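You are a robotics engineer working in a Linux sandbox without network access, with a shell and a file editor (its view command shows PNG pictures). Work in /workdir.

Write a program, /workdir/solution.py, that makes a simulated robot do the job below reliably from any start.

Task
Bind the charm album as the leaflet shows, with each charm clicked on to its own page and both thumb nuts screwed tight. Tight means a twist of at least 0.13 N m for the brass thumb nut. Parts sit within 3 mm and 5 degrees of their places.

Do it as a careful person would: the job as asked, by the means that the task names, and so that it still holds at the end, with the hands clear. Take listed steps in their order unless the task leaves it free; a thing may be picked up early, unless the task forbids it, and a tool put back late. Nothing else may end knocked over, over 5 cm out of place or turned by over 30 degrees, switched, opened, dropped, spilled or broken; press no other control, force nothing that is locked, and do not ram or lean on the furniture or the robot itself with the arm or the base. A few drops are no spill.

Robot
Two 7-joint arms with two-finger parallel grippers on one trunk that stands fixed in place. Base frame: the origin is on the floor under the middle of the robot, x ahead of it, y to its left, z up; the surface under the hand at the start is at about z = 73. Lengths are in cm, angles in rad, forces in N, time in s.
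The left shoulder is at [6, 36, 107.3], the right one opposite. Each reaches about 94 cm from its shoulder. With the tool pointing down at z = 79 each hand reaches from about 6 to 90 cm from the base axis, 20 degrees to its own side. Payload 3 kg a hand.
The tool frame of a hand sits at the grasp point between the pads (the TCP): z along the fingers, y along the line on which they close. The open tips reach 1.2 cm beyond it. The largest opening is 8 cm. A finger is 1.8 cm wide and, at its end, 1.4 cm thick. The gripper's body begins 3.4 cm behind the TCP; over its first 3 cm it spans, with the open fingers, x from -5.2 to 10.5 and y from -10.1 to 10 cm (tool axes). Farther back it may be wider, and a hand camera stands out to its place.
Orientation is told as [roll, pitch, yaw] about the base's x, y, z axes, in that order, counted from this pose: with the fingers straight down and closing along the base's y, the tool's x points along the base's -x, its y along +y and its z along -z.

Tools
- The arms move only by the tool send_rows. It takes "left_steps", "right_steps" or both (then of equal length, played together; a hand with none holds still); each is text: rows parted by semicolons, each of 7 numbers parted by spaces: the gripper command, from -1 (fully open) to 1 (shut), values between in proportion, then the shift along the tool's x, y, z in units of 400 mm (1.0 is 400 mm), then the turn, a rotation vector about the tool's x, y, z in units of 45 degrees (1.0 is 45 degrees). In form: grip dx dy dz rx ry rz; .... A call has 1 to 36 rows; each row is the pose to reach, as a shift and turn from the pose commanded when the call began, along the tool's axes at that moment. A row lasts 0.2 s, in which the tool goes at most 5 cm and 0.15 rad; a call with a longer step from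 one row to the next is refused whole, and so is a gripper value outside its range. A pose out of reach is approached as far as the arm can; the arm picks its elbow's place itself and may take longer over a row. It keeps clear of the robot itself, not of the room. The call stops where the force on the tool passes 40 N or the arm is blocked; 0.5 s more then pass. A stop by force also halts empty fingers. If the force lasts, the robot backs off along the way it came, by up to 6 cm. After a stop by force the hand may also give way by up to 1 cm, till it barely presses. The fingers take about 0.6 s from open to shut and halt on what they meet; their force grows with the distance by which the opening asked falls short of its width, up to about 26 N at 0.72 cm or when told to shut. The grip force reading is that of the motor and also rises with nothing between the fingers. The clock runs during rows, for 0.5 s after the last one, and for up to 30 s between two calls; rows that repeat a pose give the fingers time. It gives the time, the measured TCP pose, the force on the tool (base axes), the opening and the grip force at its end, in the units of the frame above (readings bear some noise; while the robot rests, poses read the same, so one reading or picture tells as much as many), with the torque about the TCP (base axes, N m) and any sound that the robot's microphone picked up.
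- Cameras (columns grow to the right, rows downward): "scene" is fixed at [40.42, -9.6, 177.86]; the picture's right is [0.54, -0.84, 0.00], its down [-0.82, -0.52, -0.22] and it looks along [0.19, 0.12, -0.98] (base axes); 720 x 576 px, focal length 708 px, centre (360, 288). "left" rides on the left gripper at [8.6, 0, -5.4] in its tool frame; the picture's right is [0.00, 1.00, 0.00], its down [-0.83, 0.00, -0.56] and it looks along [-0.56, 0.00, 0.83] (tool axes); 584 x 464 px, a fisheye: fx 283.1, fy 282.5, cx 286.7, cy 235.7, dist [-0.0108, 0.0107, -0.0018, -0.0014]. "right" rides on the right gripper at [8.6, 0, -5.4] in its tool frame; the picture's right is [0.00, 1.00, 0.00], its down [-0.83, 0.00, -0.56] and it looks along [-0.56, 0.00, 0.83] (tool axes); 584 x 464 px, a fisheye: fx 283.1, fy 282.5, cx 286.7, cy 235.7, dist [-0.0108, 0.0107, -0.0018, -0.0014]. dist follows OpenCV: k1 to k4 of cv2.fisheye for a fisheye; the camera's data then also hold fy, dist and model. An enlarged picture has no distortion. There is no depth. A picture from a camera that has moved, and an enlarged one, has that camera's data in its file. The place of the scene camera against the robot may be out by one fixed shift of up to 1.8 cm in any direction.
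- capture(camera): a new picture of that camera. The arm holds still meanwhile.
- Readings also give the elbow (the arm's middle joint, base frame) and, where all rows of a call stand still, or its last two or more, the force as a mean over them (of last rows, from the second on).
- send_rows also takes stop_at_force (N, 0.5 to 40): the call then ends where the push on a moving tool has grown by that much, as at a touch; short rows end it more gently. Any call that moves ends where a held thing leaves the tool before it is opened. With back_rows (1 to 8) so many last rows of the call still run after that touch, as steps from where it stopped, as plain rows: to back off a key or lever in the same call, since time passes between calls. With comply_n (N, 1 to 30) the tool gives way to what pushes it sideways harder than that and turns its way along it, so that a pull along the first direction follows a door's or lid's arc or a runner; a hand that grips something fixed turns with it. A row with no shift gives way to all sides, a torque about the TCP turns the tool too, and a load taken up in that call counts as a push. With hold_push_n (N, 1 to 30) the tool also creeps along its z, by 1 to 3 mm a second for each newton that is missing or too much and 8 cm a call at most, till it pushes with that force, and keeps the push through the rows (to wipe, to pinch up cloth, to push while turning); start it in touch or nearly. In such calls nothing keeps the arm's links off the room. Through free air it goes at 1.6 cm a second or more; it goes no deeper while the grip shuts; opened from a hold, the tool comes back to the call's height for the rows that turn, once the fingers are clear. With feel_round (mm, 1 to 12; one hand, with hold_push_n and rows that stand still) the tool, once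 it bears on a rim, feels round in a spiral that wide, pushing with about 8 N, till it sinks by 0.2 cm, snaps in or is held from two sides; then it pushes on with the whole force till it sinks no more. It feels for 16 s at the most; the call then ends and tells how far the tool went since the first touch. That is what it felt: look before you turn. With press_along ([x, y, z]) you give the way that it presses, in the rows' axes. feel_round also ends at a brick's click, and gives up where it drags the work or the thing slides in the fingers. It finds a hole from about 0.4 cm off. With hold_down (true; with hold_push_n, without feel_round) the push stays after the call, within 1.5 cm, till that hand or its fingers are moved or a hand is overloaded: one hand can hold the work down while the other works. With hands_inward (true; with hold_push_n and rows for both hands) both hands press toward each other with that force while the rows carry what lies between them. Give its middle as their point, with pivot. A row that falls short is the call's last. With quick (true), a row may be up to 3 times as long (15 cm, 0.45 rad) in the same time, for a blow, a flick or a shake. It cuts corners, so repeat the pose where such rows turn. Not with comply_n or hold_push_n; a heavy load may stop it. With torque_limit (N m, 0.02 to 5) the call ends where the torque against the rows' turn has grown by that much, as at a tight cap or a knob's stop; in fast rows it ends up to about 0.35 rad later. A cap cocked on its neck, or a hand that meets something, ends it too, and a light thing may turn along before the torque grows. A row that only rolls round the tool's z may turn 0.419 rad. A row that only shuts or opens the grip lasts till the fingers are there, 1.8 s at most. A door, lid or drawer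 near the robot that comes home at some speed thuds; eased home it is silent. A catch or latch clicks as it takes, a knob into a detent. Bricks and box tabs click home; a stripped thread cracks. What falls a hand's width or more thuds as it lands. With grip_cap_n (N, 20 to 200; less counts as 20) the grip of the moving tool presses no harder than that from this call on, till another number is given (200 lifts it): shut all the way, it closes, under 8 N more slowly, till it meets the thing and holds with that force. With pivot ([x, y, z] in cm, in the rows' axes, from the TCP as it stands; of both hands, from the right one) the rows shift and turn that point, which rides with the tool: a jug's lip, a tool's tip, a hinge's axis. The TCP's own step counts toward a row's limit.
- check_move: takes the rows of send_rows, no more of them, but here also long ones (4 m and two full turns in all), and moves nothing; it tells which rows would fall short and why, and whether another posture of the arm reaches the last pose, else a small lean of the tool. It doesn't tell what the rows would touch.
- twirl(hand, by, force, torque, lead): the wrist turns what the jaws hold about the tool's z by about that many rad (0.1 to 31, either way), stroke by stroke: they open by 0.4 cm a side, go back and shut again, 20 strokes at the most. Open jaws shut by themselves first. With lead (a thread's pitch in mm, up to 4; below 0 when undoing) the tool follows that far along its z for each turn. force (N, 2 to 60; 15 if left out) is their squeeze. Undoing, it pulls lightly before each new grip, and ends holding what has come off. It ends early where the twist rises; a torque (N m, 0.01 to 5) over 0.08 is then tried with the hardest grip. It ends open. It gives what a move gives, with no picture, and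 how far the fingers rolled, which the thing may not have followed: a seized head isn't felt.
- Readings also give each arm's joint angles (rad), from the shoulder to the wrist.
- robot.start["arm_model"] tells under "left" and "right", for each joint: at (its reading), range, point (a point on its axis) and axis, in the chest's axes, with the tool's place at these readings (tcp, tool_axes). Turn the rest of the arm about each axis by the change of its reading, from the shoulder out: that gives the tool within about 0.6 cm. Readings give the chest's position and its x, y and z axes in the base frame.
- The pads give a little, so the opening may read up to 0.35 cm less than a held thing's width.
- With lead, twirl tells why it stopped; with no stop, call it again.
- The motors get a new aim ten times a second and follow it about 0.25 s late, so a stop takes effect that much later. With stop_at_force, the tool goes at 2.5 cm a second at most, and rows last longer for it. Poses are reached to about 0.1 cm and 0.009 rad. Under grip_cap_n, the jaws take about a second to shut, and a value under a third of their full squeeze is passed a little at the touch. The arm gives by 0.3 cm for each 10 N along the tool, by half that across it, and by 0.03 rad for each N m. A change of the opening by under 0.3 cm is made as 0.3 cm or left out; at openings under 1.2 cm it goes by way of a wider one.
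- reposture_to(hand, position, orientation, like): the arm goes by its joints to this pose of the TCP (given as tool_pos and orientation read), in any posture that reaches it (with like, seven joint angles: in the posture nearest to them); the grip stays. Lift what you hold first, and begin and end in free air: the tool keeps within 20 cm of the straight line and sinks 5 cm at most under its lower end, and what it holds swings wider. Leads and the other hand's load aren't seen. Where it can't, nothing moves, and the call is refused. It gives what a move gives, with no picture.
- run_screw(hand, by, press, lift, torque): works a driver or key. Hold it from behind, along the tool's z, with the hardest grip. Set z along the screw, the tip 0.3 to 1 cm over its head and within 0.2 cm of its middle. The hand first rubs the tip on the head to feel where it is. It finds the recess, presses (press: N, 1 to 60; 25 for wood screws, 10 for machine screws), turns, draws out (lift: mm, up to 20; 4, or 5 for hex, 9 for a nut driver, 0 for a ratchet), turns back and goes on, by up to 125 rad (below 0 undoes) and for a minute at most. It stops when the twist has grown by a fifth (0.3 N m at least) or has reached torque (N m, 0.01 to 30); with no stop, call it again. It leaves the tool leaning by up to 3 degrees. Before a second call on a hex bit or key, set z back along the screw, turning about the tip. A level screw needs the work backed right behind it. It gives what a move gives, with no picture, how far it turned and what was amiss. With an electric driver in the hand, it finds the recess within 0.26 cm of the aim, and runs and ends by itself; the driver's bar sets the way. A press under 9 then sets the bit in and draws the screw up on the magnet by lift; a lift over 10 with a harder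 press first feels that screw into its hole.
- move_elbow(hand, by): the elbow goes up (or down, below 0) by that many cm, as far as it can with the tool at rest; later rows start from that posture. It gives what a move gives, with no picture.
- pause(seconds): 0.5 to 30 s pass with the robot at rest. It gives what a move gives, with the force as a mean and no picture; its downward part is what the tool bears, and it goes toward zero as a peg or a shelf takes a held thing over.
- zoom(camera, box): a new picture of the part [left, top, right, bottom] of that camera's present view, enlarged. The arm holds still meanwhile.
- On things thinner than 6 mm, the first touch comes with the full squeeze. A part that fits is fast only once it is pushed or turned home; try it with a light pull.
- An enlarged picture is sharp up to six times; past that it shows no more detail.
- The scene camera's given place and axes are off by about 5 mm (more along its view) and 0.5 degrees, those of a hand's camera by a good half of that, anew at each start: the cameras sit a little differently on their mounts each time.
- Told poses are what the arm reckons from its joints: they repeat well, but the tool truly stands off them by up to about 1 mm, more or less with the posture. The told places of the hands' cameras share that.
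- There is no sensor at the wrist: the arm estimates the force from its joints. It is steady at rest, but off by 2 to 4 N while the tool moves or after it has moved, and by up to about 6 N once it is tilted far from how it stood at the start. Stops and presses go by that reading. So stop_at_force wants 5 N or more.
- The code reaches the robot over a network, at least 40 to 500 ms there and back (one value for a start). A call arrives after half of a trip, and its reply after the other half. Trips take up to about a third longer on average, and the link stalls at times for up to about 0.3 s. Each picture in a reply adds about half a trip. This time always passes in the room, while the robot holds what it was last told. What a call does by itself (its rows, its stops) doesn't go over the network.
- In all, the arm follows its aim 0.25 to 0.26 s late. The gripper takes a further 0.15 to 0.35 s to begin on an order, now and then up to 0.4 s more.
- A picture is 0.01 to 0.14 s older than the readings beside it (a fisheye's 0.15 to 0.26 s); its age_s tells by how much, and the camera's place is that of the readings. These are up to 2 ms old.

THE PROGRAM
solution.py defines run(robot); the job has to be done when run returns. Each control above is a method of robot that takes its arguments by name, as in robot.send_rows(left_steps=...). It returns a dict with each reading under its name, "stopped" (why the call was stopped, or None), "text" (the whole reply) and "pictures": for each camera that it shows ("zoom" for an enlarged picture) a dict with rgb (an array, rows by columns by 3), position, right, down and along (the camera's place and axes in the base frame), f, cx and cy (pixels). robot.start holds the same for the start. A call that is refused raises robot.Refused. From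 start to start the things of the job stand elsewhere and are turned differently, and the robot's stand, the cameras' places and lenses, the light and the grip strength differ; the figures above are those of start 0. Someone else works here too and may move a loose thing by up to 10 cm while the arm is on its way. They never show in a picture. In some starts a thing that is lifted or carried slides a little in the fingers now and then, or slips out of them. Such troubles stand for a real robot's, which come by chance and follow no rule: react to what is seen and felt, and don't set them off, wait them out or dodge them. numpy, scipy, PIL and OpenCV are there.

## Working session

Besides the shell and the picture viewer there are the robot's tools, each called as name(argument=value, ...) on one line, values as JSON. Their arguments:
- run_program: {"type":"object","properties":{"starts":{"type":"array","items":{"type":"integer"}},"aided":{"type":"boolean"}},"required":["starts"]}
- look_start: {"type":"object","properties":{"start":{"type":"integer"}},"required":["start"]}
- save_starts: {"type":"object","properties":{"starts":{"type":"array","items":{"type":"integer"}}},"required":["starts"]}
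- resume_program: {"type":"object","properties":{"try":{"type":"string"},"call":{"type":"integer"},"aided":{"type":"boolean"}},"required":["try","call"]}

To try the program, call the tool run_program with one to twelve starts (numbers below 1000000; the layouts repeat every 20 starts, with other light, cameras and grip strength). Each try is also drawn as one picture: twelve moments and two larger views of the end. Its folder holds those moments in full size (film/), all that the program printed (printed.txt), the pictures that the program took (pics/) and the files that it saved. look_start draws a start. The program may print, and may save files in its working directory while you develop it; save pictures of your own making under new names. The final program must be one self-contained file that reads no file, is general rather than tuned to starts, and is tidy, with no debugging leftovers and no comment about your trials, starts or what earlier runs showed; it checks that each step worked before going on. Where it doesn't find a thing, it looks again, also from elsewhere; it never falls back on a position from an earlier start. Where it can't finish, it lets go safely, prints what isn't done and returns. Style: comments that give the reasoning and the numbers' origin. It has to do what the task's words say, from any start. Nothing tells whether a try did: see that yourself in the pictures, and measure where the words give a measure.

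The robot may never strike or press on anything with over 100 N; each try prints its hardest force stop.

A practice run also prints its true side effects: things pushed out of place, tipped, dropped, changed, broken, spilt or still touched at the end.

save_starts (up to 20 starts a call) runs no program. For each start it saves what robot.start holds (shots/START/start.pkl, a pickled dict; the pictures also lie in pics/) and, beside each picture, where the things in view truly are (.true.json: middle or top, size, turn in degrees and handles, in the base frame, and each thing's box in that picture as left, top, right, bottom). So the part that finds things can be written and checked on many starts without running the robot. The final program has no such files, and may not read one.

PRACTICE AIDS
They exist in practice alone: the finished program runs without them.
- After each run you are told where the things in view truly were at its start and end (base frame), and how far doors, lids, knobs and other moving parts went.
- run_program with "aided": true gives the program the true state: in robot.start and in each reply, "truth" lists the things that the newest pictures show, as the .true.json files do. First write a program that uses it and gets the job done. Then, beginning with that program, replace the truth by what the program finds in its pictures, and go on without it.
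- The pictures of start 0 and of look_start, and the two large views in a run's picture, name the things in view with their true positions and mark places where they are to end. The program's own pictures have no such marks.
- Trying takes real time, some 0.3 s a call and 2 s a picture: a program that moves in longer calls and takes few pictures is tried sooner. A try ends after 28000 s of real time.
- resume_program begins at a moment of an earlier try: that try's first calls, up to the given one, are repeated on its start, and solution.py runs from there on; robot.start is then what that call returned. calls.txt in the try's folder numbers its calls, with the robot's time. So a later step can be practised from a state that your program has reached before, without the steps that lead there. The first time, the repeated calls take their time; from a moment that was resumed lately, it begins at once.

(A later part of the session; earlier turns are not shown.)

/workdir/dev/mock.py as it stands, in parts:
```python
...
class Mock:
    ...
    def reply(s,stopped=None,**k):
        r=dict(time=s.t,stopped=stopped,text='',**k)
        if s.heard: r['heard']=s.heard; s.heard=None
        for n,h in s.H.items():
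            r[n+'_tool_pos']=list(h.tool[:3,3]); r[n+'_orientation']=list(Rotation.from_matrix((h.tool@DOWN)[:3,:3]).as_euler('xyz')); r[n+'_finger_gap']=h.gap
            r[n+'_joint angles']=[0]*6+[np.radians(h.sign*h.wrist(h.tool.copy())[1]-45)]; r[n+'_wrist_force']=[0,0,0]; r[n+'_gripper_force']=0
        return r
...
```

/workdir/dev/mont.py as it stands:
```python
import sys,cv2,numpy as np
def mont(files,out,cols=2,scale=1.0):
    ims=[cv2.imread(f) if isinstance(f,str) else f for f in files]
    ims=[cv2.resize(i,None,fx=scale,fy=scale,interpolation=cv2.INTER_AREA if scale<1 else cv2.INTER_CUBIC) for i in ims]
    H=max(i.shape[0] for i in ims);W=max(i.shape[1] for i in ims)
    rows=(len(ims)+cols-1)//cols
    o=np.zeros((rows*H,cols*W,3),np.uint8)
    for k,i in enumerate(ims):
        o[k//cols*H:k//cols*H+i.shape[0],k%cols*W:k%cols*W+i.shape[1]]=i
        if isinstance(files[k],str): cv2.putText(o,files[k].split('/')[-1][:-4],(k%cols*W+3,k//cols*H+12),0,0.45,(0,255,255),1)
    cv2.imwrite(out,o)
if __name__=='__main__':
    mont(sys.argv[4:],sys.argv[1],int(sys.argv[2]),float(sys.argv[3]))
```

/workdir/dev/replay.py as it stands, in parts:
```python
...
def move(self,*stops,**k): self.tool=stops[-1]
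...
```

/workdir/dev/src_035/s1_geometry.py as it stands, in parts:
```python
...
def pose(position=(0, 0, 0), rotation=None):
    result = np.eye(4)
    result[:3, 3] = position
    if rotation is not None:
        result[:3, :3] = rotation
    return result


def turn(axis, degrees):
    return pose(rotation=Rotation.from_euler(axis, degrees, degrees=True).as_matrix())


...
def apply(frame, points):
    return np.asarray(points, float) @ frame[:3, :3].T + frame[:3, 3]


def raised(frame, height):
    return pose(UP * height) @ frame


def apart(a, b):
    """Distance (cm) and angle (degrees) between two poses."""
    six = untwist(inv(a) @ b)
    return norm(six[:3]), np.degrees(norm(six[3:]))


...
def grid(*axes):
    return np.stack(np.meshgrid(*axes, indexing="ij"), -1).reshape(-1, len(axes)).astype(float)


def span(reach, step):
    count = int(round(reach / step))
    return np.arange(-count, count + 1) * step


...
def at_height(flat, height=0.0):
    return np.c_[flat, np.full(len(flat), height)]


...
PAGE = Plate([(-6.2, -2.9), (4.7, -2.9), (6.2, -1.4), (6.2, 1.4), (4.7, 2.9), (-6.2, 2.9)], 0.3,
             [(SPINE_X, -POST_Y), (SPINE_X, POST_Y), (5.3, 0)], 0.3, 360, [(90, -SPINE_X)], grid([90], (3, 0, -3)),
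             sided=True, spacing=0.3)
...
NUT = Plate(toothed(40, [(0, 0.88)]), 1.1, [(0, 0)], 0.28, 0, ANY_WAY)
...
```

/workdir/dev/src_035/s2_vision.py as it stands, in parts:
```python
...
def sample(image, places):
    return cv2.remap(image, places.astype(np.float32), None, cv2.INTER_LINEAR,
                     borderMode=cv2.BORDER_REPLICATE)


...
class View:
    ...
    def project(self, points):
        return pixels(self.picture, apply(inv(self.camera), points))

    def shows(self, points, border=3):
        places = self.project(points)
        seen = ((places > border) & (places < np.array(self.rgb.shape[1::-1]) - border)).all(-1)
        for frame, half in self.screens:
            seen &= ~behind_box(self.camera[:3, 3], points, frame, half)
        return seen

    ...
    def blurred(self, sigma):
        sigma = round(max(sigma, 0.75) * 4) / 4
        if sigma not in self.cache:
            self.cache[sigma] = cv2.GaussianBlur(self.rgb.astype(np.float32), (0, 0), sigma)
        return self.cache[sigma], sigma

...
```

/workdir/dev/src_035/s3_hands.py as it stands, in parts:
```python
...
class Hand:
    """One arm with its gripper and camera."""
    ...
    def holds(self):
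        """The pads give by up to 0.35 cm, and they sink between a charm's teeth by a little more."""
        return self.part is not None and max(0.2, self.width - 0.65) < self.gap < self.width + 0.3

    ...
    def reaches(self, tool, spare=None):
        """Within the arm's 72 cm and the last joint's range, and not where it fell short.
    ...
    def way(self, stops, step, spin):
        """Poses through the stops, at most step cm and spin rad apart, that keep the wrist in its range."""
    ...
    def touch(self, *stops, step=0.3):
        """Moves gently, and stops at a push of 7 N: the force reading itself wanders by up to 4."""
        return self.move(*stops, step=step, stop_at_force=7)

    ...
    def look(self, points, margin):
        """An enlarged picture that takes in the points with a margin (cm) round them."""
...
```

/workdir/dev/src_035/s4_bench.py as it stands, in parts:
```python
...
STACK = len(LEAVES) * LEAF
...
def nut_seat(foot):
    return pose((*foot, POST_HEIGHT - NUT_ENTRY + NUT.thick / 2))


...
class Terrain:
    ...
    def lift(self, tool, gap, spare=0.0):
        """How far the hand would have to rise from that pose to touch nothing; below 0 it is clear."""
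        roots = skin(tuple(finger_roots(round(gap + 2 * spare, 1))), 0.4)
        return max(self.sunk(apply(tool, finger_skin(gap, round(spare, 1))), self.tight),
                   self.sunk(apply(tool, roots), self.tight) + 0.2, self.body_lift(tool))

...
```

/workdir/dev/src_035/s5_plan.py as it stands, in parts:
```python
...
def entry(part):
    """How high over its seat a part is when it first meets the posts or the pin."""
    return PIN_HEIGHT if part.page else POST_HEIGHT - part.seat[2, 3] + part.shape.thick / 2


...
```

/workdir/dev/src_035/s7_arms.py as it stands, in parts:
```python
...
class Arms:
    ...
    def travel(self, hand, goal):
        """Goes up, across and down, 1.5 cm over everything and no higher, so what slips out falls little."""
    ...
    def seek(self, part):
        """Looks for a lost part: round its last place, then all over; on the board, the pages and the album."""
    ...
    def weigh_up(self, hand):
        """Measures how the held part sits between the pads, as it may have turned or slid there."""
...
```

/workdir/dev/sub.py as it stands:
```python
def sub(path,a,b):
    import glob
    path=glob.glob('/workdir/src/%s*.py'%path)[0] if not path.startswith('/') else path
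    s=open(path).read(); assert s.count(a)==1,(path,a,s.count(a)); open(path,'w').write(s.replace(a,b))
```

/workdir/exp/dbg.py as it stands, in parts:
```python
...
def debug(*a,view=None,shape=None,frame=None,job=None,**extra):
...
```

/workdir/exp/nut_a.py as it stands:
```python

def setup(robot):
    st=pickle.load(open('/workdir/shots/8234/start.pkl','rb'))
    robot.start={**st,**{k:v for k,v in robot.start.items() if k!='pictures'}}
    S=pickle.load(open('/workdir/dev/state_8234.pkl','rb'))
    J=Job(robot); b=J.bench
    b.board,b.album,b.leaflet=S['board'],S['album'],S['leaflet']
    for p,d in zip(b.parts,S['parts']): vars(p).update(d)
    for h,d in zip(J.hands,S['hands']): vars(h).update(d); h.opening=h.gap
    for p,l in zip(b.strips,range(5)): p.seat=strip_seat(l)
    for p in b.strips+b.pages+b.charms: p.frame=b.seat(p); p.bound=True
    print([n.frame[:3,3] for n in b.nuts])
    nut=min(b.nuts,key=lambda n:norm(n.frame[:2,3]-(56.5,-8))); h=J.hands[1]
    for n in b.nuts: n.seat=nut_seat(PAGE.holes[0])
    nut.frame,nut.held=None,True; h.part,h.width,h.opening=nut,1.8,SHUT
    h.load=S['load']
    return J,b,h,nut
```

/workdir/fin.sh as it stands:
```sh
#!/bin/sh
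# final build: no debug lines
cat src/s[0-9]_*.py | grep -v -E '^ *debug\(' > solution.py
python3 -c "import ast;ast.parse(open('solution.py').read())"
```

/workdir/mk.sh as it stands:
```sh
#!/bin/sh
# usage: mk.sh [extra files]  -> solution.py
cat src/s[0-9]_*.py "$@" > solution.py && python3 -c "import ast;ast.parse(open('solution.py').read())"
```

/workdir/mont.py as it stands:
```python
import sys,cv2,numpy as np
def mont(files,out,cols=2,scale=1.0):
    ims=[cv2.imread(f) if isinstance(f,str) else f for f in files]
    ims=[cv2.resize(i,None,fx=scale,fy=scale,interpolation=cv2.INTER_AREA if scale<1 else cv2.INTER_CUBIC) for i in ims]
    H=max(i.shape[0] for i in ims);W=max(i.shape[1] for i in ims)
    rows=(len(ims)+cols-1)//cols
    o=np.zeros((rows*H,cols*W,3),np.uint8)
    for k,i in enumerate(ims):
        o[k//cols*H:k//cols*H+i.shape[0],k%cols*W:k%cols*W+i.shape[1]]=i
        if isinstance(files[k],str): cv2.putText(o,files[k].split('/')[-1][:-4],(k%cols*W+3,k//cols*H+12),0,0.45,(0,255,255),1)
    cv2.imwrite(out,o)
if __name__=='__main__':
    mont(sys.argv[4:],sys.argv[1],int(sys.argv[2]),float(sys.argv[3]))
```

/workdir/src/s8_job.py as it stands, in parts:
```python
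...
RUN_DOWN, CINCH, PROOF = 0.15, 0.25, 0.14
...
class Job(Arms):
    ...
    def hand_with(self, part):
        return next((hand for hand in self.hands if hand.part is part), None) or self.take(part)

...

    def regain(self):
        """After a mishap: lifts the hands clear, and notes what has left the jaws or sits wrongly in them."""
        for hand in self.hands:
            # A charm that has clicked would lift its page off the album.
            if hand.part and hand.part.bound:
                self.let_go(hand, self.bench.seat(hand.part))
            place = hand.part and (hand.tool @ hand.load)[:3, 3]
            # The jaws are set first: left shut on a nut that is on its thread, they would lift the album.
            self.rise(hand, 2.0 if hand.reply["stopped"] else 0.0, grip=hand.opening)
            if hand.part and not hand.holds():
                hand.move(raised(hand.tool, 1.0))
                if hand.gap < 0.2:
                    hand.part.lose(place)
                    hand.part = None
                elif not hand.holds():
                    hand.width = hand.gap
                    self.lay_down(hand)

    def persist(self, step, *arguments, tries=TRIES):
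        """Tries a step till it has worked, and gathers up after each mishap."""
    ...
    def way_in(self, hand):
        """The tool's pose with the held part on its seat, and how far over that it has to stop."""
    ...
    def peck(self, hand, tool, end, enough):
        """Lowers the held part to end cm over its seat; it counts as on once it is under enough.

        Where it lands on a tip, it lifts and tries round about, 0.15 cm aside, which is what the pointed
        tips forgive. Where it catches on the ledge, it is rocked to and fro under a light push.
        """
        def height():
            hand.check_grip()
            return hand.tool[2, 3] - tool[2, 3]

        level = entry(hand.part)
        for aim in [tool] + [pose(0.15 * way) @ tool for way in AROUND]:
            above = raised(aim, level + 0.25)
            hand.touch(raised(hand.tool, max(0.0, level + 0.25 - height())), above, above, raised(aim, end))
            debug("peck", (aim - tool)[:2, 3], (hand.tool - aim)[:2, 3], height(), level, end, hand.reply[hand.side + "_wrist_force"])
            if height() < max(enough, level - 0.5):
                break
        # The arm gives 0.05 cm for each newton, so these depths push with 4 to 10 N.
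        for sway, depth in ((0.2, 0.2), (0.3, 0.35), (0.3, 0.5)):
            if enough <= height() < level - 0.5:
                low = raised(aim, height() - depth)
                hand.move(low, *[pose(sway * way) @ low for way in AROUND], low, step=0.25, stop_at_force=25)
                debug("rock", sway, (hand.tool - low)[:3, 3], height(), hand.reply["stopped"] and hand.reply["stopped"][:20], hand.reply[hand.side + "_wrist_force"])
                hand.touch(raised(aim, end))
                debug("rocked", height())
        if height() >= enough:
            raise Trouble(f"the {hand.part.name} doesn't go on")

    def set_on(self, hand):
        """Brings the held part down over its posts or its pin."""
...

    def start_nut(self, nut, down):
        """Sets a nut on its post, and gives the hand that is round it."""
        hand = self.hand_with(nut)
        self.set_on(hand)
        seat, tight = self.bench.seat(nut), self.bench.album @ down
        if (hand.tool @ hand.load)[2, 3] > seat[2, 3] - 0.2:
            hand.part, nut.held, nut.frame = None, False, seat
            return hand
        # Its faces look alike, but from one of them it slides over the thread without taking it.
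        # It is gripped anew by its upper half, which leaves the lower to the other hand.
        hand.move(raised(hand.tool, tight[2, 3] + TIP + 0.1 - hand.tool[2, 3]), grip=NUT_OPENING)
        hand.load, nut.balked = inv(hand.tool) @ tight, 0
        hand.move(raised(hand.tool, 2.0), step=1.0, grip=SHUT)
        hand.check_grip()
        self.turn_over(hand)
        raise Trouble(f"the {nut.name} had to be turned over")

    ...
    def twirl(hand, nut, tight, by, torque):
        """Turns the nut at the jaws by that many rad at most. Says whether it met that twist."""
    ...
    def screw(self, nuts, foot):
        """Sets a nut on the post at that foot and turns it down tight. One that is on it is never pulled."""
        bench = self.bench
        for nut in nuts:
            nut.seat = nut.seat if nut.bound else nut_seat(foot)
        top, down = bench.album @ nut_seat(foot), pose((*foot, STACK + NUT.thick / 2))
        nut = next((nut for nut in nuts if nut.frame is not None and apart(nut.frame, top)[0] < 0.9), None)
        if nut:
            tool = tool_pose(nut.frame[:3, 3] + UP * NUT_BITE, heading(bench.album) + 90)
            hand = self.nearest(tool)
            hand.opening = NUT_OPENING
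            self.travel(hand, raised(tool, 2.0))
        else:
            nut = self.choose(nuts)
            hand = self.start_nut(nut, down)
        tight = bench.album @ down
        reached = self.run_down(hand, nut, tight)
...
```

```bash
cd /workdir; cp -r src dev/src_039; cd dev; python3 - <<'EOF'
from sub import sub
sub('s8','''    def start_nut(self, nut, down):
        """Sets a nut on its post, and gives the hand that is round it."""
        hand = self.hand_with(nut)
        self.set_on(hand)
        seat, tight = self.bench.seat(nut), self.bench.album @ down
        if (hand.tool @ hand.load)[2, 3] > seat[2, 3] - 0.2:
''','''    def is_caught(self, hand):
        """Whether the held nut has taken its thread, so that the album rides along on a short lift.

        The album is too light to be felt, but the print on its cover then stands still in the hand's
        pictures. Half a centimetre up it is still in its jig, and it is set back at once.
        """
        start = hand.tool
        if not hand.holds() or apart(self.bench.seat(hand.part), start @ hand.load)[0] > 0.9:
            return False
        spots = apply(self.bench.album, at_height(grid(np.arange(-6, 0, 0.1), span(2.7, 0.1)), STACK))
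        before = self.look(hand, spots, 0.5)
        hand.move(raised(start, 0.5), raised(start, 0.5))
        after, ridden = self.look(hand, spots, 0.5), apply(hand.tool @ inv(start), spots)
        hand.touch(start)
        shown = before.shows(spots) & after.shows(spots) & after.shows(ridden)
        if shown.sum() < 50:
            return True
        greys = [sample(view.blurred(2)[0].mean(2), view.project(points[shown])[None])[0]
                 for view, points in ((before, spots), (after, spots), (after, ridden))]
        _, stayed, rode = np.corrcoef(greys)[0]
        debug("caught", shown.sum(), stayed, rode, view=[before, after])
        return rode > stayed

    def start_nut(self, nut, down):
        """Sets a nut on its post, and gives the hand that is round it.

        Its height tells that it is on, but only by 0.2 cm either way. Carried off by mistake it would take
        the whole album along, so it never leaves the post unless it is seen to be free.
        """
        hand = self.hand_with(nut)
        try:
            self.set_on(hand)
            caught = (hand.tool @ hand.load)[2, 3] > self.bench.seat(nut)[2, 3] - 0.2 or self.is_caught(hand)
        except Trouble:
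            caught = self.is_caught(hand)
            if not caught:
                raise
        seat, tight = self.bench.seat(nut), self.bench.album @ down
        if caught:
''')
sub('s8','''            nut.seat = nut.seat if nut.bound else nut_seat(foot)
''','''            nut.seat = nut.seat if nut.bound else nut_seat(foot)
            # One that has slipped out may have fallen on to the post.
            if nut.frame is None and not nut.held and nut.last is not None:
                self.seek(nut)
''')
EOF
cd ..; cat > exp/nut_3.py <<'EOF'

def run(robot):
    J,b,h,nut=setup(robot)
    J.weigh_up(h)
    tool,short=J.way_in(h)
    for yaw,off in ((0,(0.5,0,0)),(90,(0,0.5,0)),(180,(-0.45,0,0)),(270,(0,-0.45,0))):
        pin=pose(b.seat(nut)[:3,3]); aim=pose(off)@pin@turn('z',yaw)@inv(pin)@tool
        if not h.reaches(aim): print('no reach',yaw); continue
        J.travel(h,raised(aim,1.4)); h.touch(raised(aim,0.62),raised(aim,-0.4))
        print('tip',yaw,h.tool[2,3]-tool[2,3],J.is_caught(h))
    J.travel(h,raised(tool,1.4))
    for yaw in (0,):
        J.set_on(h); print('on',h.tool[2,3]-J.way_in(h)[0][2,3],J.is_caught(h),h.tool[2,3]-tool[2,3])
    for yaw in (90,180):
        pin=pose((h.tool@h.load)[:3,3]); aim=pin@turn('z',-yaw/2)@inv(pin)@h.tool
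        if h.reaches(aim):
            h.move(aim); print('on',yaw,J.is_caught(h))
EOF
./mk.sh exp/dbg.py exp/nut_a.py exp/nut_3.py
```

```text
(no output)
```

resume_program(try="040_start8234", call=352)

```text
start 8234: the program ran to its end; ended at 659 s after 44 calls; force stops 0; side effects: alb nut is still touched; picture: runs/044_start8234/film.png
truly, at the start (base frame, cm): spine strip middle [72.1, 32.7, 74.2], turned -60.0 degrees; blue tag page middle [74.0, -28.0, 75.5], turned -90.0 degrees; spine strip middle [55.4, 32.9, 74.2], turned -126.0 degrees; yellow tag page middle [64.5, 12.0, 75.5], turned -90.0 degrees; spine strip middle [49.8, -2.6, 74.5], turned 97.0 degrees; green tag page middle [55.0, -28.0, 75.5], turned -90.0 degrees; spine strip middle [62.5, 1.2, 74.5], turned 90.0 degrees; pink tag page middle [74.0, 12.0, 75.5], turned -90.0 degrees; spine strip middle [48.0, -21.4, 74.3], turned 151.0 degrees; black album cover middle [64.5, -28.0, 75.5], turned -90.0 degrees; gold ring charm middle [74.4, 25.1, 74.5], turned -26.0 degrees; purple flower charm middle [73.0, -37.4, 74.5], turned 72.0 degrees; white hexagon charm middle [49.7, 2.8, 74.5], turned 87.0 degrees; teal sun charm middle [68.9, 19.3, 74.5], turned -156.0 degrees; red cog charm middle [73.0, -46.4, 74.5], turned 137.0 degrees; brass thumb nut middle [77.5, -14.7, 74.6], turned 39.0 degrees
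truly, at the end (base frame, cm): spine strip middle [66.1, -2.7, 78.8], turned -90.0 degrees; blue tag page middle [66.2, -8.0, 76.4], turned -89.0 degrees; spine strip middle [66.1, -2.7, 79.9], turned -90.0 degrees; yellow tag page middle [66.1, -7.9, 77.4], turned -89.0 degrees; spine strip middle [66.1, -2.7, 76.6], turned 90.0 degrees; green tag page middle [66.1, -8.0, 78.5], turned -90.0 degrees; spine strip middle [66.1, -2.6, 75.6], turned 91.0 degrees; pink tag page middle [66.2, -8.0, 79.6], turned -90.0 degrees; spine strip middle [66.1, -2.7, 77.7], turned -90.0 degrees; black album cover middle [66.1, -8.0, 80.7], turned -91.0 degrees; red cog charm middle [66.1, -10.4, 81.0], turned 160.0 degrees; brass thumb nut middle [77.5, -14.7, 74.6], turned 39.0 degrees; brass thumb nut middle [64.2, -2.7, 81.8], turned -137.0 degrees; album back cover middle [66.1, -8.0, 78.0], turned -90.0 degrees; album project board middle [64.0, -8.0, 74.0], turned -90.0 degrees; album leaflet middle [94.6, -9.6, 86.3], turned -91.0 degrees
[array([ 77.51, -14.53,  74.74]), array([59.03, -3.51, 74.74])]
 596 d001 held thumb nut 0.97 [ 0.14 -0.01  0.85] [ 0.01  0.    0.01  0.1  -0.09  0.  ] 1.73 31.2
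 603 d002 caught 2305 0.97 0.15
tip 0 0.4248192505060473 False
 612 d003 caught 3223 0.99 0.38
tip 90 0.4148192505060422 False
 621 d004 caught 2868 0.99 0.17
tip 180 0.39481925050604616 False
 636 d005 caught 486 0.98 0.43
tip 270 0.38481925050604104 False
 644 d006 seat 0.98 [-0.06  0.03  0.09 -0.    0.    0.01]
 647 d007 held thumb nut 0.97 [ 0.14 -0.01  0.85] [ 0.   -0.   -0.   -0.05 -0.69  0.01] 1.73 31.2
 650      peck [0. 0.] [0.03 0.01] 0.1 0.37 -0.4 [ 1.1  1.6 -1.7]
 650 d008 held thumb nut 0.98 [ 0.15 -0.02  0.85] [ 0.01  0.    0.    0.05 -0.1   0.  ] 1.73 30.9
 653 d009 caught 2052 0.4 1.0
on 0.10209917532120016 True 0.1748192505060473
 658 d010 caught 684 0.36 1.0
on 90 True
```

```bash
cd /workdir; tail -8 runs/044_start8234/calls.txt; cat > exp/nut_4.py <<'EOF'

def run(robot):
    J,b,h,nut=setup(robot)
    J.weigh_up(h)
    tool,short=J.way_in(h)
    note=Hand.note
    def loud(self,reply):
        print('   ',reply['time'],str(reply['stopped'])[:18],reply.get('heard'),reply['right_wrist_force'],reply['right_moment'],reply['right_tool_pos']); return note(self,reply)
    Hand.note=loud
    J.peck(h,tool,-0.4,entry(nut)/2)
    print(J.is_caught(h))
    for yaw in (45,45,-60):
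        pin=pose((h.tool@h.load)[:3,3]); aim=pin@turn('z',-yaw)@inv(pin)@h.tool
        if h.reaches(aim):
            h.move(aim); print('on',yaw,J.is_caught(h)); J.look(h,apply(b.album,(-5,0,1)),5)
EOF
./mk.sh exp/dbg.py exp/nut_a.py exp/nut_4.py
```

```text
389 652.5 s send_rows
390 652.6 s zoom
391 653.9 s send_rows
392 655.9 s send_rows
393 656.0 s zoom
394 657.3 s send_rows
395 657.4 s zoom
396 658.8 s send_rows
```

resume_program(try="040_start8234", call=352)

```text
start 8234: the program ran to its end; ended at 618 s after 24 calls; force stops 0; side effects: alb nut is still touched; picture: runs/045_start8234/film.png
truly, at the start (base frame, cm): spine strip middle [72.1, 32.7, 74.2], turned -60.0 degrees; blue tag page middle [74.0, -28.0, 75.5], turned -90.0 degrees; spine strip middle [55.4, 32.9, 74.2], turned -126.0 degrees; yellow tag page middle [64.5, 12.0, 75.5], turned -90.0 degrees; spine strip middle [49.8, -2.6, 74.5], turned 97.0 degrees; green tag page middle [55.0, -28.0, 75.5], turned -90.0 degrees; spine strip middle [62.5, 1.2, 74.5], turned 90.0 degrees; pink tag page middle [74.0, 12.0, 75.5], turned -90.0 degrees; spine strip middle [48.0, -21.4, 74.3], turned 151.0 degrees; black album cover middle [64.5, -28.0, 75.5], turned -90.0 degrees; gold ring charm middle [74.4, 25.1, 74.5], turned -26.0 degrees; purple flower charm middle [73.0, -37.4, 74.5], turned 72.0 degrees; white hexagon charm middle [49.7, 2.8, 74.5], turned 87.0 degrees; teal sun charm middle [68.9, 19.3, 74.5], turned -156.0 degrees; red cog charm middle [73.0, -46.4, 74.5], turned 137.0 degrees; brass thumb nut middle [77.5, -14.7, 74.6], turned 39.0 degrees
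truly, at the end (base frame, cm): spine strip middle [66.1, -2.7, 78.8], turned -89.0 degrees; blue tag page middle [66.2, -7.9, 76.4], turned -88.0 degrees; spine strip middle [66.1, -2.7, 79.9], turned -89.0 degrees; yellow tag page middle [66.1, -7.9, 77.5], turned -89.0 degrees; spine strip middle [66.1, -2.6, 76.7], turned 91.0 degrees; green tag page middle [66.1, -7.9, 78.6], turned -89.0 degrees; spine strip middle [66.1, -2.6, 75.6], turned 91.0 degrees; pink tag page middle [66.1, -8.0, 79.6], turned -89.0 degrees; spine strip middle [66.1, -2.7, 77.7], turned -90.0 degrees; black album cover middle [66.1, -8.0, 80.8], turned -90.0 degrees; red cog charm middle [66.0, -10.4, 81.0], turned 161.0 degrees; brass thumb nut middle [77.5, -14.7, 74.6], turned 39.0 degrees; brass thumb nut middle [64.0, -2.6, 81.8], turned -122.0 degrees; album back cover middle [66.1, -7.9, 78.0], turned -90.0 degrees; album project board middle [64.0, -8.0, 74.0], turned -90.0 degrees; album leaflet middle [94.6, -9.6, 86.3], turned -91.0 degrees
[array([ 77.51, -14.53,  74.74]), array([59.03, -3.51, 74.74])]
 596 d001 held thumb nut 0.97 [ 0.14 -0.01  0.85] [ 0.01  0.    0.01  0.1  -0.09  0.  ] 1.73 31.2
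    599.0 stopped in row 10  None [0.2, 1.8, 1.4] [-0.14, 0.18, -0.15] [64.13, -2.61, 82.29]
 599      peck [0. 0.] [0.01 0.02] 0.1 0.37 -0.4 [0.2 1.8 1.4]
    600.4 None None [2.7, 4.6, -1.5] [-0.47, 0.55, -0.24] [64.11, -2.61, 82.74]
    601.8 None None [1.0, 3.3, -2.0] [-0.51, 0.37, -0.19] [64.19, -2.56, 82.34]
 601 d002 caught 2034 0.31 0.99
True
    603.8 None None [2.4, 1.0, 0.4] [-0.37, 0.45, -0.17] [64.17, -2.71, 82.27]
    605.2 None None [0.7, 1.1, -1.6] [-0.19, 0.17, -0.18] [64.15, -2.68, 82.75]
    606.6 None None [1.3, 3.6, -1.2] [-0.47, 0.14, -0.17] [64.23, -2.71, 82.36]
 606 d003 caught 608 0.3 0.99
on 45 True
    608.8 None None [0.9, 2.6, -1.8] [-0.36, 0.17, -0.06] [64.15, -2.77, 82.31]
    610.2 None None [-0.3, 1.7, -3.1] [-0.42, 0.01, -0.18] [64.2, -2.86, 82.75]
    611.6 None None [2.3, 1.3, -0.5] [-0.38, 0.21, -0.2] [64.11, -2.71, 82.37]
 611 d004 caught 422 -0.12 0.44
on 45 True
    614.3 None None [1.3, 2.6, -4.0] [-0.26, 0.27, -0.19] [64.17, -2.65, 82.41]
    615.7 None None [-0.8, 3.2, -2.6] [-0.16, 0.2, -0.23] [64.15, -2.63, 82.89]
    617.3 stopped in row 3 ( None [1.2, 3.4, -0.8] [-0.19, 0.37, -0.25] [64.18, -2.57, 82.79]
 617 d005 caught 1107 0.32 1.0
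on -60 True
```

```bash
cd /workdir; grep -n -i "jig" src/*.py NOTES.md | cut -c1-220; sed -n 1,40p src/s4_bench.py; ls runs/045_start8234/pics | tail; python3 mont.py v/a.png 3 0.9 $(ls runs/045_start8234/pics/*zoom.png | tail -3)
```

```text
src/s4_bench.py:6:# The board's frame has the album's axes; its origin is the middle of the back cover's top in the jig.
src/s4_bench.py:7:BOARD_Z, TABLE_Z, RAILS_Z, JIG_Z = -0.6, -1.7, 0.3, 0.4
src/s4_bench.py:182:        """The pages' rails, the jig's corner blocks, the back cover with its charm, and the posts."""
src/s4_bench.py:185:        blocks += [block((4.3, 1.0, BOARD_Z), (7.1, 3.8, JIG_Z)) * (*sides, 1) for sides in grid((1, -1), (1, -1))]
src/s5_plan.py:279:    and pushes off centre only where that fails too, as beside the jig.
src/s7_arms.py:239:        """Measures what the held part goes on to: the back cover has play in its jig, and a page on the posts."""
src/s7_arms.py:251:            # The jig keeps the album's heading better than two posts, only 4 cm apart, can tell it.
src/s8_job.py:406:        pictures. Half a centimetre up it is still in its jig, and it is set back at once.
NOTES.md:2:Leaflet: back cover in jig; strip, blue+gold ring, strip, yellow+purple flower, strip, green+white hex, strip, pink+teal sun, strip, black+red cog, 2 nuts. Charms drawn with yaw 0 rel. page (page x toward tag 
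NOTES.md:3:Board ref (bx,by)= black page centre + (0,20); bx 54.5..69.5, by -18..2, yaw always same. Pages: green(-9.5,-20) black(0,-20) blue(9.5,-20) yellow(0,20) pink(9.5,20); jig centre (+1.5,0). board top z=74.1, tab
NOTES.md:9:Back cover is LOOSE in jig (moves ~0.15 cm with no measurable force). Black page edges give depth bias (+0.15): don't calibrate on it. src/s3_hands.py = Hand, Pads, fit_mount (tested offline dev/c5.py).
NOTES.md:10:Board (album coords: x spine->tag = base -y, y = base x): x +-40, y -17.65..13.35, same in all. Page slots (x,y): (20,8)blue (20,-1.5)black (20,-11)green (-20,8)pink (-20,-1.5)yellow. Jig blocks to +-7.0 x +-
NOTES.md:18:## run 016 (102,104,113,100): 104,100 whole job OK; 102 album lifted out of jig; 113 hexagon on table not found after shove


# --------------------------------------------------------------------------- the bench and its heights

TABLE_HEIGHT = 73.0
# The board's frame has the album's axes; its origin is the middle of the back cover's top in the jig.
BOARD_Z, TABLE_Z, RAILS_Z, JIG_Z = -0.6, -1.7, 0.3, 0.4
BOARD_LOW, BOARD_HIGH = np.array([-40.0, -17.65]), np.array([40.0, 13.35])
# The leaflet is a sheet that leans back from its foot; its frame is the middle of that foot.
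LEAFLET_WIDTH, LEAFLET_LENGTH, LEAFLET_SLOPE, LEAFLET_Z = 42.4, 30.3, 60.0, -1.3

# Ranges of hue (degrees), saturation and lightness as View.tones gives them, against the board's grey.
# Each is the measured colour with some 10 degrees and a third to spare. Brass also shows as a pale glare.
COLOURS = {
    "wood": [(53, 70, 0.40, 0.74, 0.6, 1.6)], "brass": [(66, 88, 0.76, 2.0, 0.4, 2.5), (72, 100, 0.2, 2.0, 1.5, 3.0)],
    "purple": [(-55, -20, 0.25, 0.8, 0.4, 1.6)], "white": [(-180, 180, 0.0, 0.18, 1.3, 3.0)],
    "teal": [(-176, -146, 0.33, 1.0, 0.5, 1.6)], "red": [(22, 42, 0.85, 2.5, 0.3, 1.2)],
    "blue": [(-142, -112, 0.3, 1.1, 0.5, 1.4)], "yellow": [(68, 88, 0.8, 2.5, 0.6, 1.8)],
    "green": [(96, 135, 0.3, 1.0, 0.5, 1.3)], "pink": [(8, 42, 0.25, 0.7, 1.0, 2.0)],
    "black": [(-180, 180, 0.0, 0.45, 0.2, 0.66)],
}
# The leaflet's leaves from the bottom up: the page, the place of its rails on the board, and its charm.
# A strip goes under each page.
LEAVES = [("blue", (20, 8), "gold ring", "brass", RING), ("yellow", (-20, -1.5), "purple flower", "purple", FLOWER),
          ("green", (20, -11), "white hexagon", "white", HEXAGON), ("pink", (-20, 8), "teal sun", "teal", SUN),
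          ("black", (20, -1.5), "red cog", "red", COG)]
LEAF = STRIP.thick + PAGE.thick
STACK = len(LEAVES) * LEAF
# A nut slips this far on to its post before the thread takes it.
NUT_ENTRY = 0.37
RAILS = {colour: pose((*place, RAILS_Z + PAGE.thick / 2)) for colour, place, *_ in LEAVES}


def block(low, high):
    return grid(*zip(low, high))


class Part:
    """One of the loose things.

412_zoom.json
412_zoom.png
414_zoom.json
414_zoom.png
416_zoom.json
416_zoom.png
418_zoom.json
418_zoom.png
420_zoom.json
420_zoom.png
```

View /workdir/v/a.png

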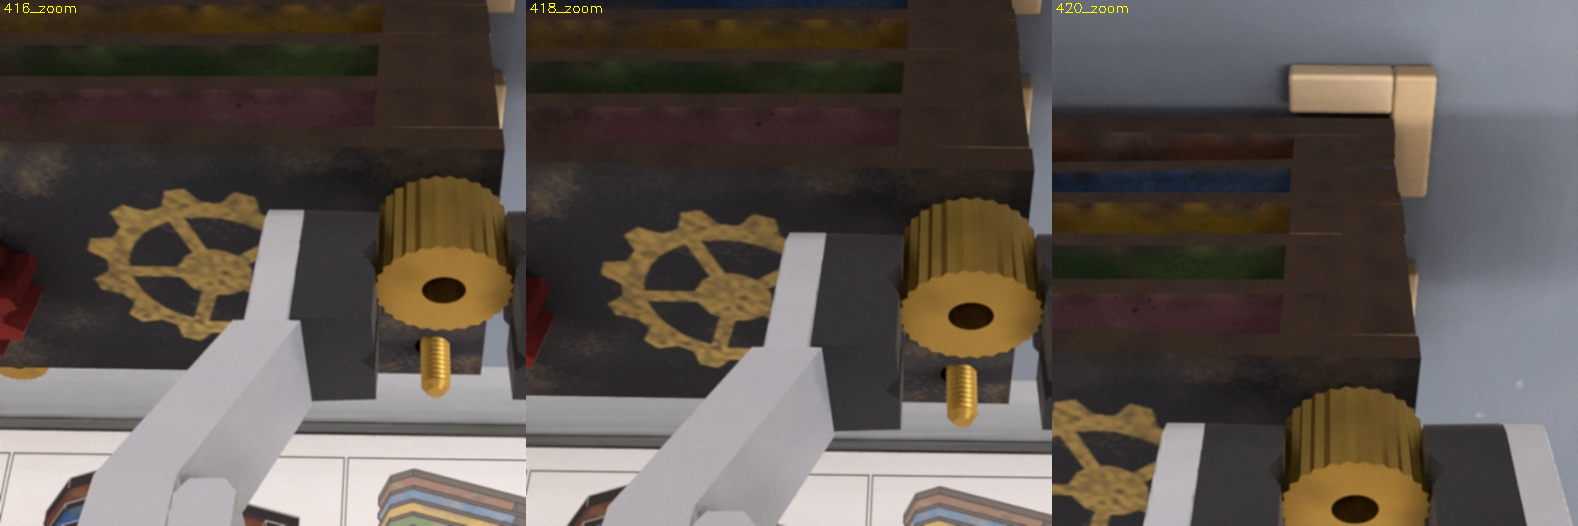

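```bash
cd /workdir; cp dev/src_039/s8_job.py src/s8_job.py; cd dev; python3 - <<'EOF'
from sub import sub
sub('s8','''    def regain(self):
        """After a mishap: lifts the hands clear, and notes what has left the jaws or sits wrongly in them."""
        for hand in self.hands:
            # A charm that has clicked would lift its page off the album.
            if hand.part and hand.part.bound:
''','''    def is_caught(self, hand):
        """Whether the hand holds a nut that has taken its thread, so that the album rides along on a short lift.

        The album is too light to be felt, but the print on its cover then stands still in the hand's
        pictures. The lift of 0.3 cm is less than the jig is high, and it is taken back at once.
        """
        start, nut = hand.tool, hand.part
        if not hand.holds() or nut.shape is not NUT or apart(self.bench.seat(nut), start @ hand.load)[0] > 0.9:
            return False
        spots = apply(self.bench.album, at_height(grid(np.arange(-6, 1, 0.1), span(2.7, 0.1)), STACK))
        before = self.look(hand, spots, 0.5)
        hand.move(raised(start, 0.3), raised(start, 0.3))
        after, ridden = self.look(hand, spots, 0.5), apply(hand.tool @ inv(start), spots)
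        hand.touch(raised(start, -0.1))
        shown = before.shows(spots) & after.shows(spots) & after.shows(ridden)
        # In doubt it counts as caught: a nut that is let go can be picked up again.
        if shown.sum() < 50:
            return True
        _, stayed, rode = np.corrcoef([sample(view.blurred(2)[0].mean(2), view.project(points[shown])[None])[0]
                                       for view, points in ((before, spots), (after, spots), (after, ridden))])[0]
        debug("caught", shown.sum(), stayed, rode, view=[before, after])
        return rode > stayed

    def regain(self):
        """After a mishap: lifts the hands clear, and notes what has left the jaws or sits wrongly in them."""
        for hand in self.hands:
            # A charm that has clicked would lift its page off the album, and a caught nut the album out of its jig.
            if hand.part and (hand.part.bound or self.is_caught(hand)):
''')
sub('s8','''            if height() < max(enough, level - 0.5):
                break
''','''            if height() < max(enough, level - 0.5):
                break
            # A nut goes on by only 0.37 cm, which the height may fail to show.
            if self.is_caught(hand):
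                return
''')
sub('s8','''            nut.seat = nut.seat if nut.bound else nut_seat(foot)
''','''            nut.seat = nut.seat if nut.bound else nut_seat(foot)
            # One that has slipped out may have fallen on to the post.
            if nut.frame is None and not nut.held and nut.last is not None:
                self.seek(nut)
''')
EOF
cd ..; sed -n 40,68p src/s4_bench.py; grep -n "def seat" -A8 src/s4_bench.py; grep -n "self.nuts =" -A3 src/s4_bench.py; cat > exp/nut_5.py <<'EOF'

def run(robot):
    J,b,h,nut=setup(robot)
    J.weigh_up(h)
    tool,short=J.way_in(h)
    for yaw,off in ((0,(0.5,0,0)),(90,(0,0.5,0)),(270,(0,-0.45,0))):
        pin=pose(b.seat(nut)[:3,3]); aim=pose(off)@pin@turn('z',yaw)@inv(pin)@tool
        J.travel(h,raised(aim,1.4)); h.touch(raised(aim,0.62),raised(aim,-0.4))
        print('tip',yaw,h.tool[2,3]-tool[2,3],J.is_caught(h))
    J.travel(h,raised(tool,1.4))
    # aim 0.25 off and 0.15 too low: lands on the tip first, then goes on but reads too high
    J.peck(h,pose((0.25,0.0,-0.15))@tool,-0.4,entry(nut)/2); print('on',h.tool[:3,3]-tool[:3,3])
    J.upset=True
    J.run_down=lambda hand,nut,tight:J.twirl(hand,nut,tight,2.0,RUN_DOWN)
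    try: J.persist(J.screw,b.nuts,PAGE.holes[0],tries=1)
    except Trouble as t: print(t)
EOF
./mk.sh exp/dbg.py exp/nut_a.py exp/nut_5.py
```

```text
    Its frame is None while it is held or lost; last is then where it was last known to be. It is rough
    while it needs a close look before it is taken. Its seat is its pose on the album or, if it has one,
    on its page. Failed lists the tool's poses at which it could not be taken; shoved counts the pushes
    that it has had, and balked the tries to put it on the album from its present grasp.
    """

    def __init__(self, name, colour, shape, seat, page=None):
        self.name, self.colour, self.shape, self.seat, self.page = name, colour, shape, seat, page
        # A charm's back is bare wood.
        self.colours = (colour, "wood") if page else (colour,)
        self.frame = self.last = None
        self.rough = self.held = self.bound = False
        self.failed, self.shoved, self.balked = [], 0, 0

    def solid(self):
        return apply(self.frame, self.shape.solid)

    def lose(self, place):
        self.frame, self.last, self.held = None, place, False


def strip_seat(level):
    return pose((SPINE_X, 0, level * LEAF + STRIP.thick / 2))


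def nut_seat(foot):
    return pose((*foot, POST_HEIGHT - NUT_ENTRY + NUT.thick / 2))

139:    def seat(self, part):
140-        if part.page is None:
141-            return self.album @ part.seat
142-        return (part.page.frame if part.page.bound else self.seat(part.page)) @ part.seat
143-
144-    def stack(self):
145-        """How high the album's spine is so far."""
146-        return sum(part.shape.thick for part in self.strips + self.pages if part.bound)
147-
133:        self.nuts = [Part("thumb nut", "brass", NUT, nut_seat(foot)) for foot in PAGE.holes[:2]]
134-        self.parts = self.pages + self.nuts + self.charms + self.strips
135-        self.board = self.album = self.leaflet = None
136-        # Places where something seemed to be a part, but a close look or a try to take it came to nothing.
```

resume_program(try="040_start8234", call=352)

```text
start 8234: the program ran to its end; ended at 677 s after 51 calls; force stops 0; side effects: none; picture: runs/046_start8234/film.png
truly, at the start (base frame, cm): spine strip middle [72.1, 32.7, 74.2], turned -60.0 degrees; blue tag page middle [74.0, -28.0, 75.5], turned -90.0 degrees; spine strip middle [55.4, 32.9, 74.2], turned -126.0 degrees; yellow tag page middle [64.5, 12.0, 75.5], turned -90.0 degrees; spine strip middle [49.8, -2.6, 74.5], turned 97.0 degrees; green tag page middle [55.0, -28.0, 75.5], turned -90.0 degrees; spine strip middle [62.5, 1.2, 74.5], turned 90.0 degrees; pink tag page middle [74.0, 12.0, 75.5], turned -90.0 degrees; spine strip middle [48.0, -21.4, 74.3], turned 151.0 degrees; black album cover middle [64.5, -28.0, 75.5], turned -90.0 degrees; gold ring charm middle [74.4, 25.1, 74.5], turned -26.0 degrees; purple flower charm middle [73.0, -37.4, 74.5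], turned 72.0 degrees; white hexagon charm middle [49.7, 2.8, 74.5], turned 87.0 degrees; teal sun charm middle [68.9, 19.3, 74.5], turned -156.0 degrees; red cog charm middle [73.0, -46.4, 74.5], turned 137.0 degrees; brass thumb nut middle [77.5, -14.7, 74.6], turned 39.0 degrees
truly, at the end (base frame, cm): spine strip middle [66.0, -2.8, 78.3], turned -90.0 degrees; blue tag page middle [66.2, -8.0, 75.9], turned -89.0 degrees; spine strip middle [66.0, -2.8, 79.4], turned -90.0 degrees; yellow tag page middle [66.0, -8.1, 77.0], turned -90.0 degrees; spine strip middle [66.1, -2.8, 76.2], turned 90.0 degrees; green tag page middle [66.1, -8.1, 78.1], turned -90.0 degrees; spine strip middle [66.0, -2.7, 75.1], turned 91.0 degrees; pink tag page middle [66.1, -8.1, 79.2], turned -90.0 degrees; spine strip middle [66.0, -2.8, 77.2], turned -91.0 degrees; black album cover middle [66.0, -8.1, 80.3], turned -91.0 degrees; red cog charm middle [65.9, -10.5, 80.6], turned 160.0 degrees; brass thumb nut middle [77.5, -14.7, 74.6], turned 39.0 degrees; brass thumb nut middle [64.0, -2.7, 81.3], turned 154.0 degrees; album back cover middle [66.0, -8.0, 77.6], turned -90.0 degrees; album project board middle [64.0, -8.0, 74.0], turned -90.0 degrees; album leaflet middle [94.6, -9.6, 86.3], turned -91.0 degrees
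[array([ 77.51, -14.53,  74.74]), array([59.03, -3.51, 74.74])]
 596 d001 held thumb nut 0.97 [ 0.14 -0.01  0.85] [ 0.01  0.    0.01  0.1  -0.09  0.  ] 1.73 31.2
 603 d002 caught 2848 0.99 0.59
tip 0 0.4248192505060473 False
 612 d003 caught 3765 0.99 0.55
tip 90 0.4148192505060422 False
 625 d004 caught 827 0.99 0.59
tip 270 0.38481925050604104 False
 632      peck [0. 0.] [0.09 0.  ] 0.53 0.37 -0.4 [2.7 2.4 0.3]
 635 d005 caught 2802 0.99 0.56
 636      peck [0.15 0.  ] [-0.09  0.04] 0.54 0.37 -0.4 [ 1.4  1.  -0.3]
 639 d006 caught 2820 0.99 0.6
 641      peck [-0.15  0.  ] [-0.04  0.01] 0.22 0.37 -0.4 [-0.2  3.   2. ]
 644 d007 caught 2580 0.69 0.98
on [0.11 0.03 0.1 ]
 648 d008 caught 2612 0.87 1.0
 671      twirl 0.15 None 2.01 3 [0.03 0.06 0.89] 2.81 []
 676 d009 nut 0.69 [-0.03  0.02  0.51  0.11 -0.09 -0.12]
Trying again: the thumb nut isn't tight on the album.
the thumb nut isn't tight on the album
```

```bash
cd /workdir/dev; python3 - <<'EOF'
from sub import sub
sub('s8','''        return rode > stayed
''','''        return stayed < rode + 0.05
''')
sub('s8','''        # In doubt it counts as caught: a nut that is let go can be picked up again.
''','''        # With little to see, or a near tie, it counts as caught: a nut that is let go can be picked up again.
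''')
EOF
nproc; (python3 mock.py 0 > /tmp/m0.txt 2>&1 & FLIP=2 python3 mock.py 7 > /tmp/m1.txt 2>&1 & python3 mock.py 3 slip=0.006 slide=0.01 tele=1 seed=5 > /tmp/m2.txt 2>&1 & wait); tail -n 4 /tmp/m0.txt /tmp/m1.txt /tmp/m2.txt | cut -c1-300; grep -c Traceback /tmp/m?.txt; cd ..; ./fin.sh; md5sum solution.py; diff dev/final_039.py solution.py
```

```text
2
==> /tmp/m0.txt <==
A thumb nut is down on the album and bears 0.14 N m.
A thumb nut is down on the album and bears 0.14 N m.
The album is bound and both nuts are tight.
== start 0 seed 0 robot time 894 calls 250 cpu 84 unbound [] ['charm yaw', 'charm yaw', 'charm yaw', 'charm yaw', 'HIT', 'charm yaw']

==> /tmp/m1.txt <==
A thumb nut is down on the album and bears 0.14 N m.
A thumb nut is down on the album and bears 0.14 N m.
The album is bound and both nuts are tight.
== start 7 seed 0 robot time 970 calls 276 cpu 94 unbound [] ['charm yaw', 'charm yaw', 'charm yaw', 'charm yaw', 'HIT', 'charm yaw', 'handover']

==> /tmp/m2.txt <==
Trying again: the left arm refused twirl: broke off.
A thumb nut is down on the album and bears 0.14 N m.
The album is bound and both nuts are tight.
== start 3 seed 5 robot time 1073 calls 317 cpu 97 unbound [] ['teleport', 'charm yaw', 'slide', 'slide', 'charm yaw', 'slip', 'HIT', 'HIT', 'charm yaw', 'charm yaw', 'slide', 'charm yaw', 'broke off', 'slide', 'broke off', 'broke off', 'broke off']
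/tmp/m0.txt:0
/tmp/m1.txt:0
/tmp/m2.txt:0
/tmp/m7.txt:0
ebf3023be2c64ec198ecc48da7492ff9  solution.py
1898a1899,1920
>     def is_caught(self, hand):
>         """Whether the hand holds a nut that has taken its thread, so that the album rides along on a short lift.
> 
>         The album is too light to be felt, but the print on its cover then stands still in the hand's
>         pictures. The lift of 0.3 cm is less than the jig is high, and it is taken back at once.
>         """
>         start, nut = hand.tool, hand.part
>         if not hand.holds() or nut.shape is not NUT or apart(self.bench.seat(nut), start @ hand.load)[0] > 0.9:
>             return False
>         spots = apply(self.bench.album, at_height(grid(np.arange(-6, 1, 0.1), span(2.7, 0.1)), STACK))
>         before = self.look(hand, spots, 0.5)
>         hand.move(raised(start, 0.3), raised(start, 0.3))
>         after, ridden = self.look(hand, spots, 0.5), apply(hand.tool @ inv(start), spots)
>         hand.touch(raised(start, -0.1))
>         shown = before.shows(spots) & after.shows(spots) & after.shows(ridden)
>         # With little to see, or a near tie, it counts as caught: a nut that is let go can be picked up again.
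>         if shown.sum() < 50:
>             return True
>         _, stayed, rode = np.corrcoef([sample(view.blurred(2)[0].mean(2), view.project(points[shown])[None])[0]
>                                        for view, points in ((before, spots), (after, spots), (after, ridden))])[0]
>         return stayed < rode + 0.05
> 
1902,1903c1924,1925
<             # A charm that has clicked would lift its page off the album.
<             if hand.part and hand.part.bound:
---
>             # A charm that has clicked would lift its page off the album, and a caught nut the album out of its jig.
>             if hand.part and (hand.part.bound or self.is_caught(hand)):
1959a1982,1984
>             # A nut goes on by only 0.37 cm, which the height may fail to show.
>             if self.is_caught(hand):
>                 return
2152a2178,2180
>             # One that has slipped out may have fallen on to the post.
>             if nut.frame is None and not nut.held and nut.last is not None:
>                 self.seek(nut)
```

```bash
cd /workdir; cat last.sh; ./last.sh 040
```

```text
#!/bin/sh
# last two close-ups of each try of a run
F=""; for d in runs/$1_*; do F="$F $(ls $d/pics/*.png | tail -2)"; done; echo $F
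python3 mont.py v/a.png 4 0.6 $F
runs/040_start8191/pics/451_zoom.png runs/040_start8191/pics/453_zoom.png runs/040_start8212/pics/439_zoom.png runs/040_start8212/pics/441_zoom.png runs/040_start8234/pics/468_zoom.png runs/040_start8234/pics/470_zoom.png runs/040_start8255/pics/470_zoom.png runs/040_start8255/pics/472_zoom.png
```

View /workdir/v/a.png

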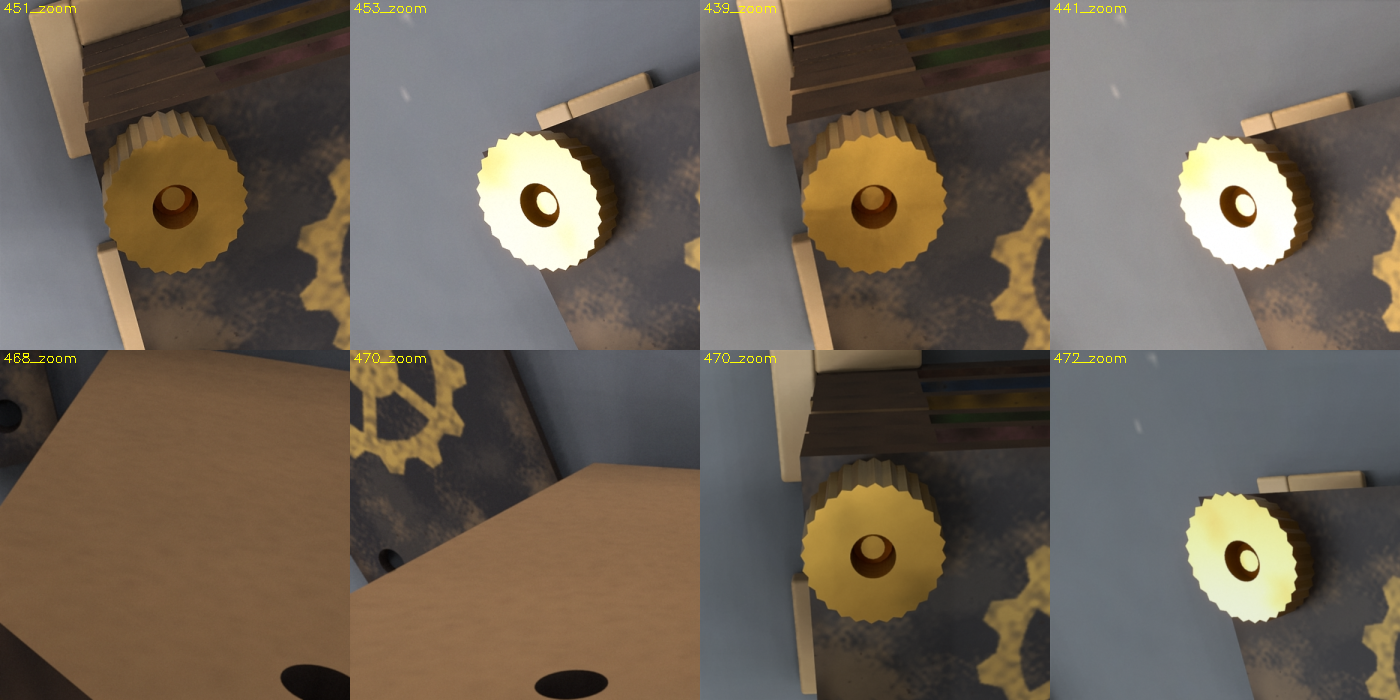

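```bash
cd /workdir; grep -h -B1 -A1 HIT /tmp/m0.txt /tmp/m1.txt /tmp/m2.txt | grep -v "==" | cut -c1-200; cp solution.py dev/final_047.py; grep -c "debug" solution.py
```

```text
Trying again: the black page has to be taken anew to go on the album.
      MOCK 468 HIT hand None [-9.3 -9.5  0.5] 7
      MOCK 509 charm yaw 0.1
--
The album is bound and both nuts are tight.
--
Trying again: the black page has to be taken anew to go on the album.
      MOCK 492 HIT hand None [-25.3 -11.    0.5] 7
      MOCK 535 charm yaw 0.1
--
The album is bound and both nuts are tight.
--
Trying again: the green page is not in the left hand as it should be.
      MOCK 372 HIT hand None [10.8 -6.5  0.5] 7
Trying again: the green page has to be taken anew to go on the album.
      MOCK 392 HIT hand None [-17.3  -9.5   0.5] 7
      MOCK 441 charm yaw 0.2
--
The album is bound and both nuts are tight.
0
```

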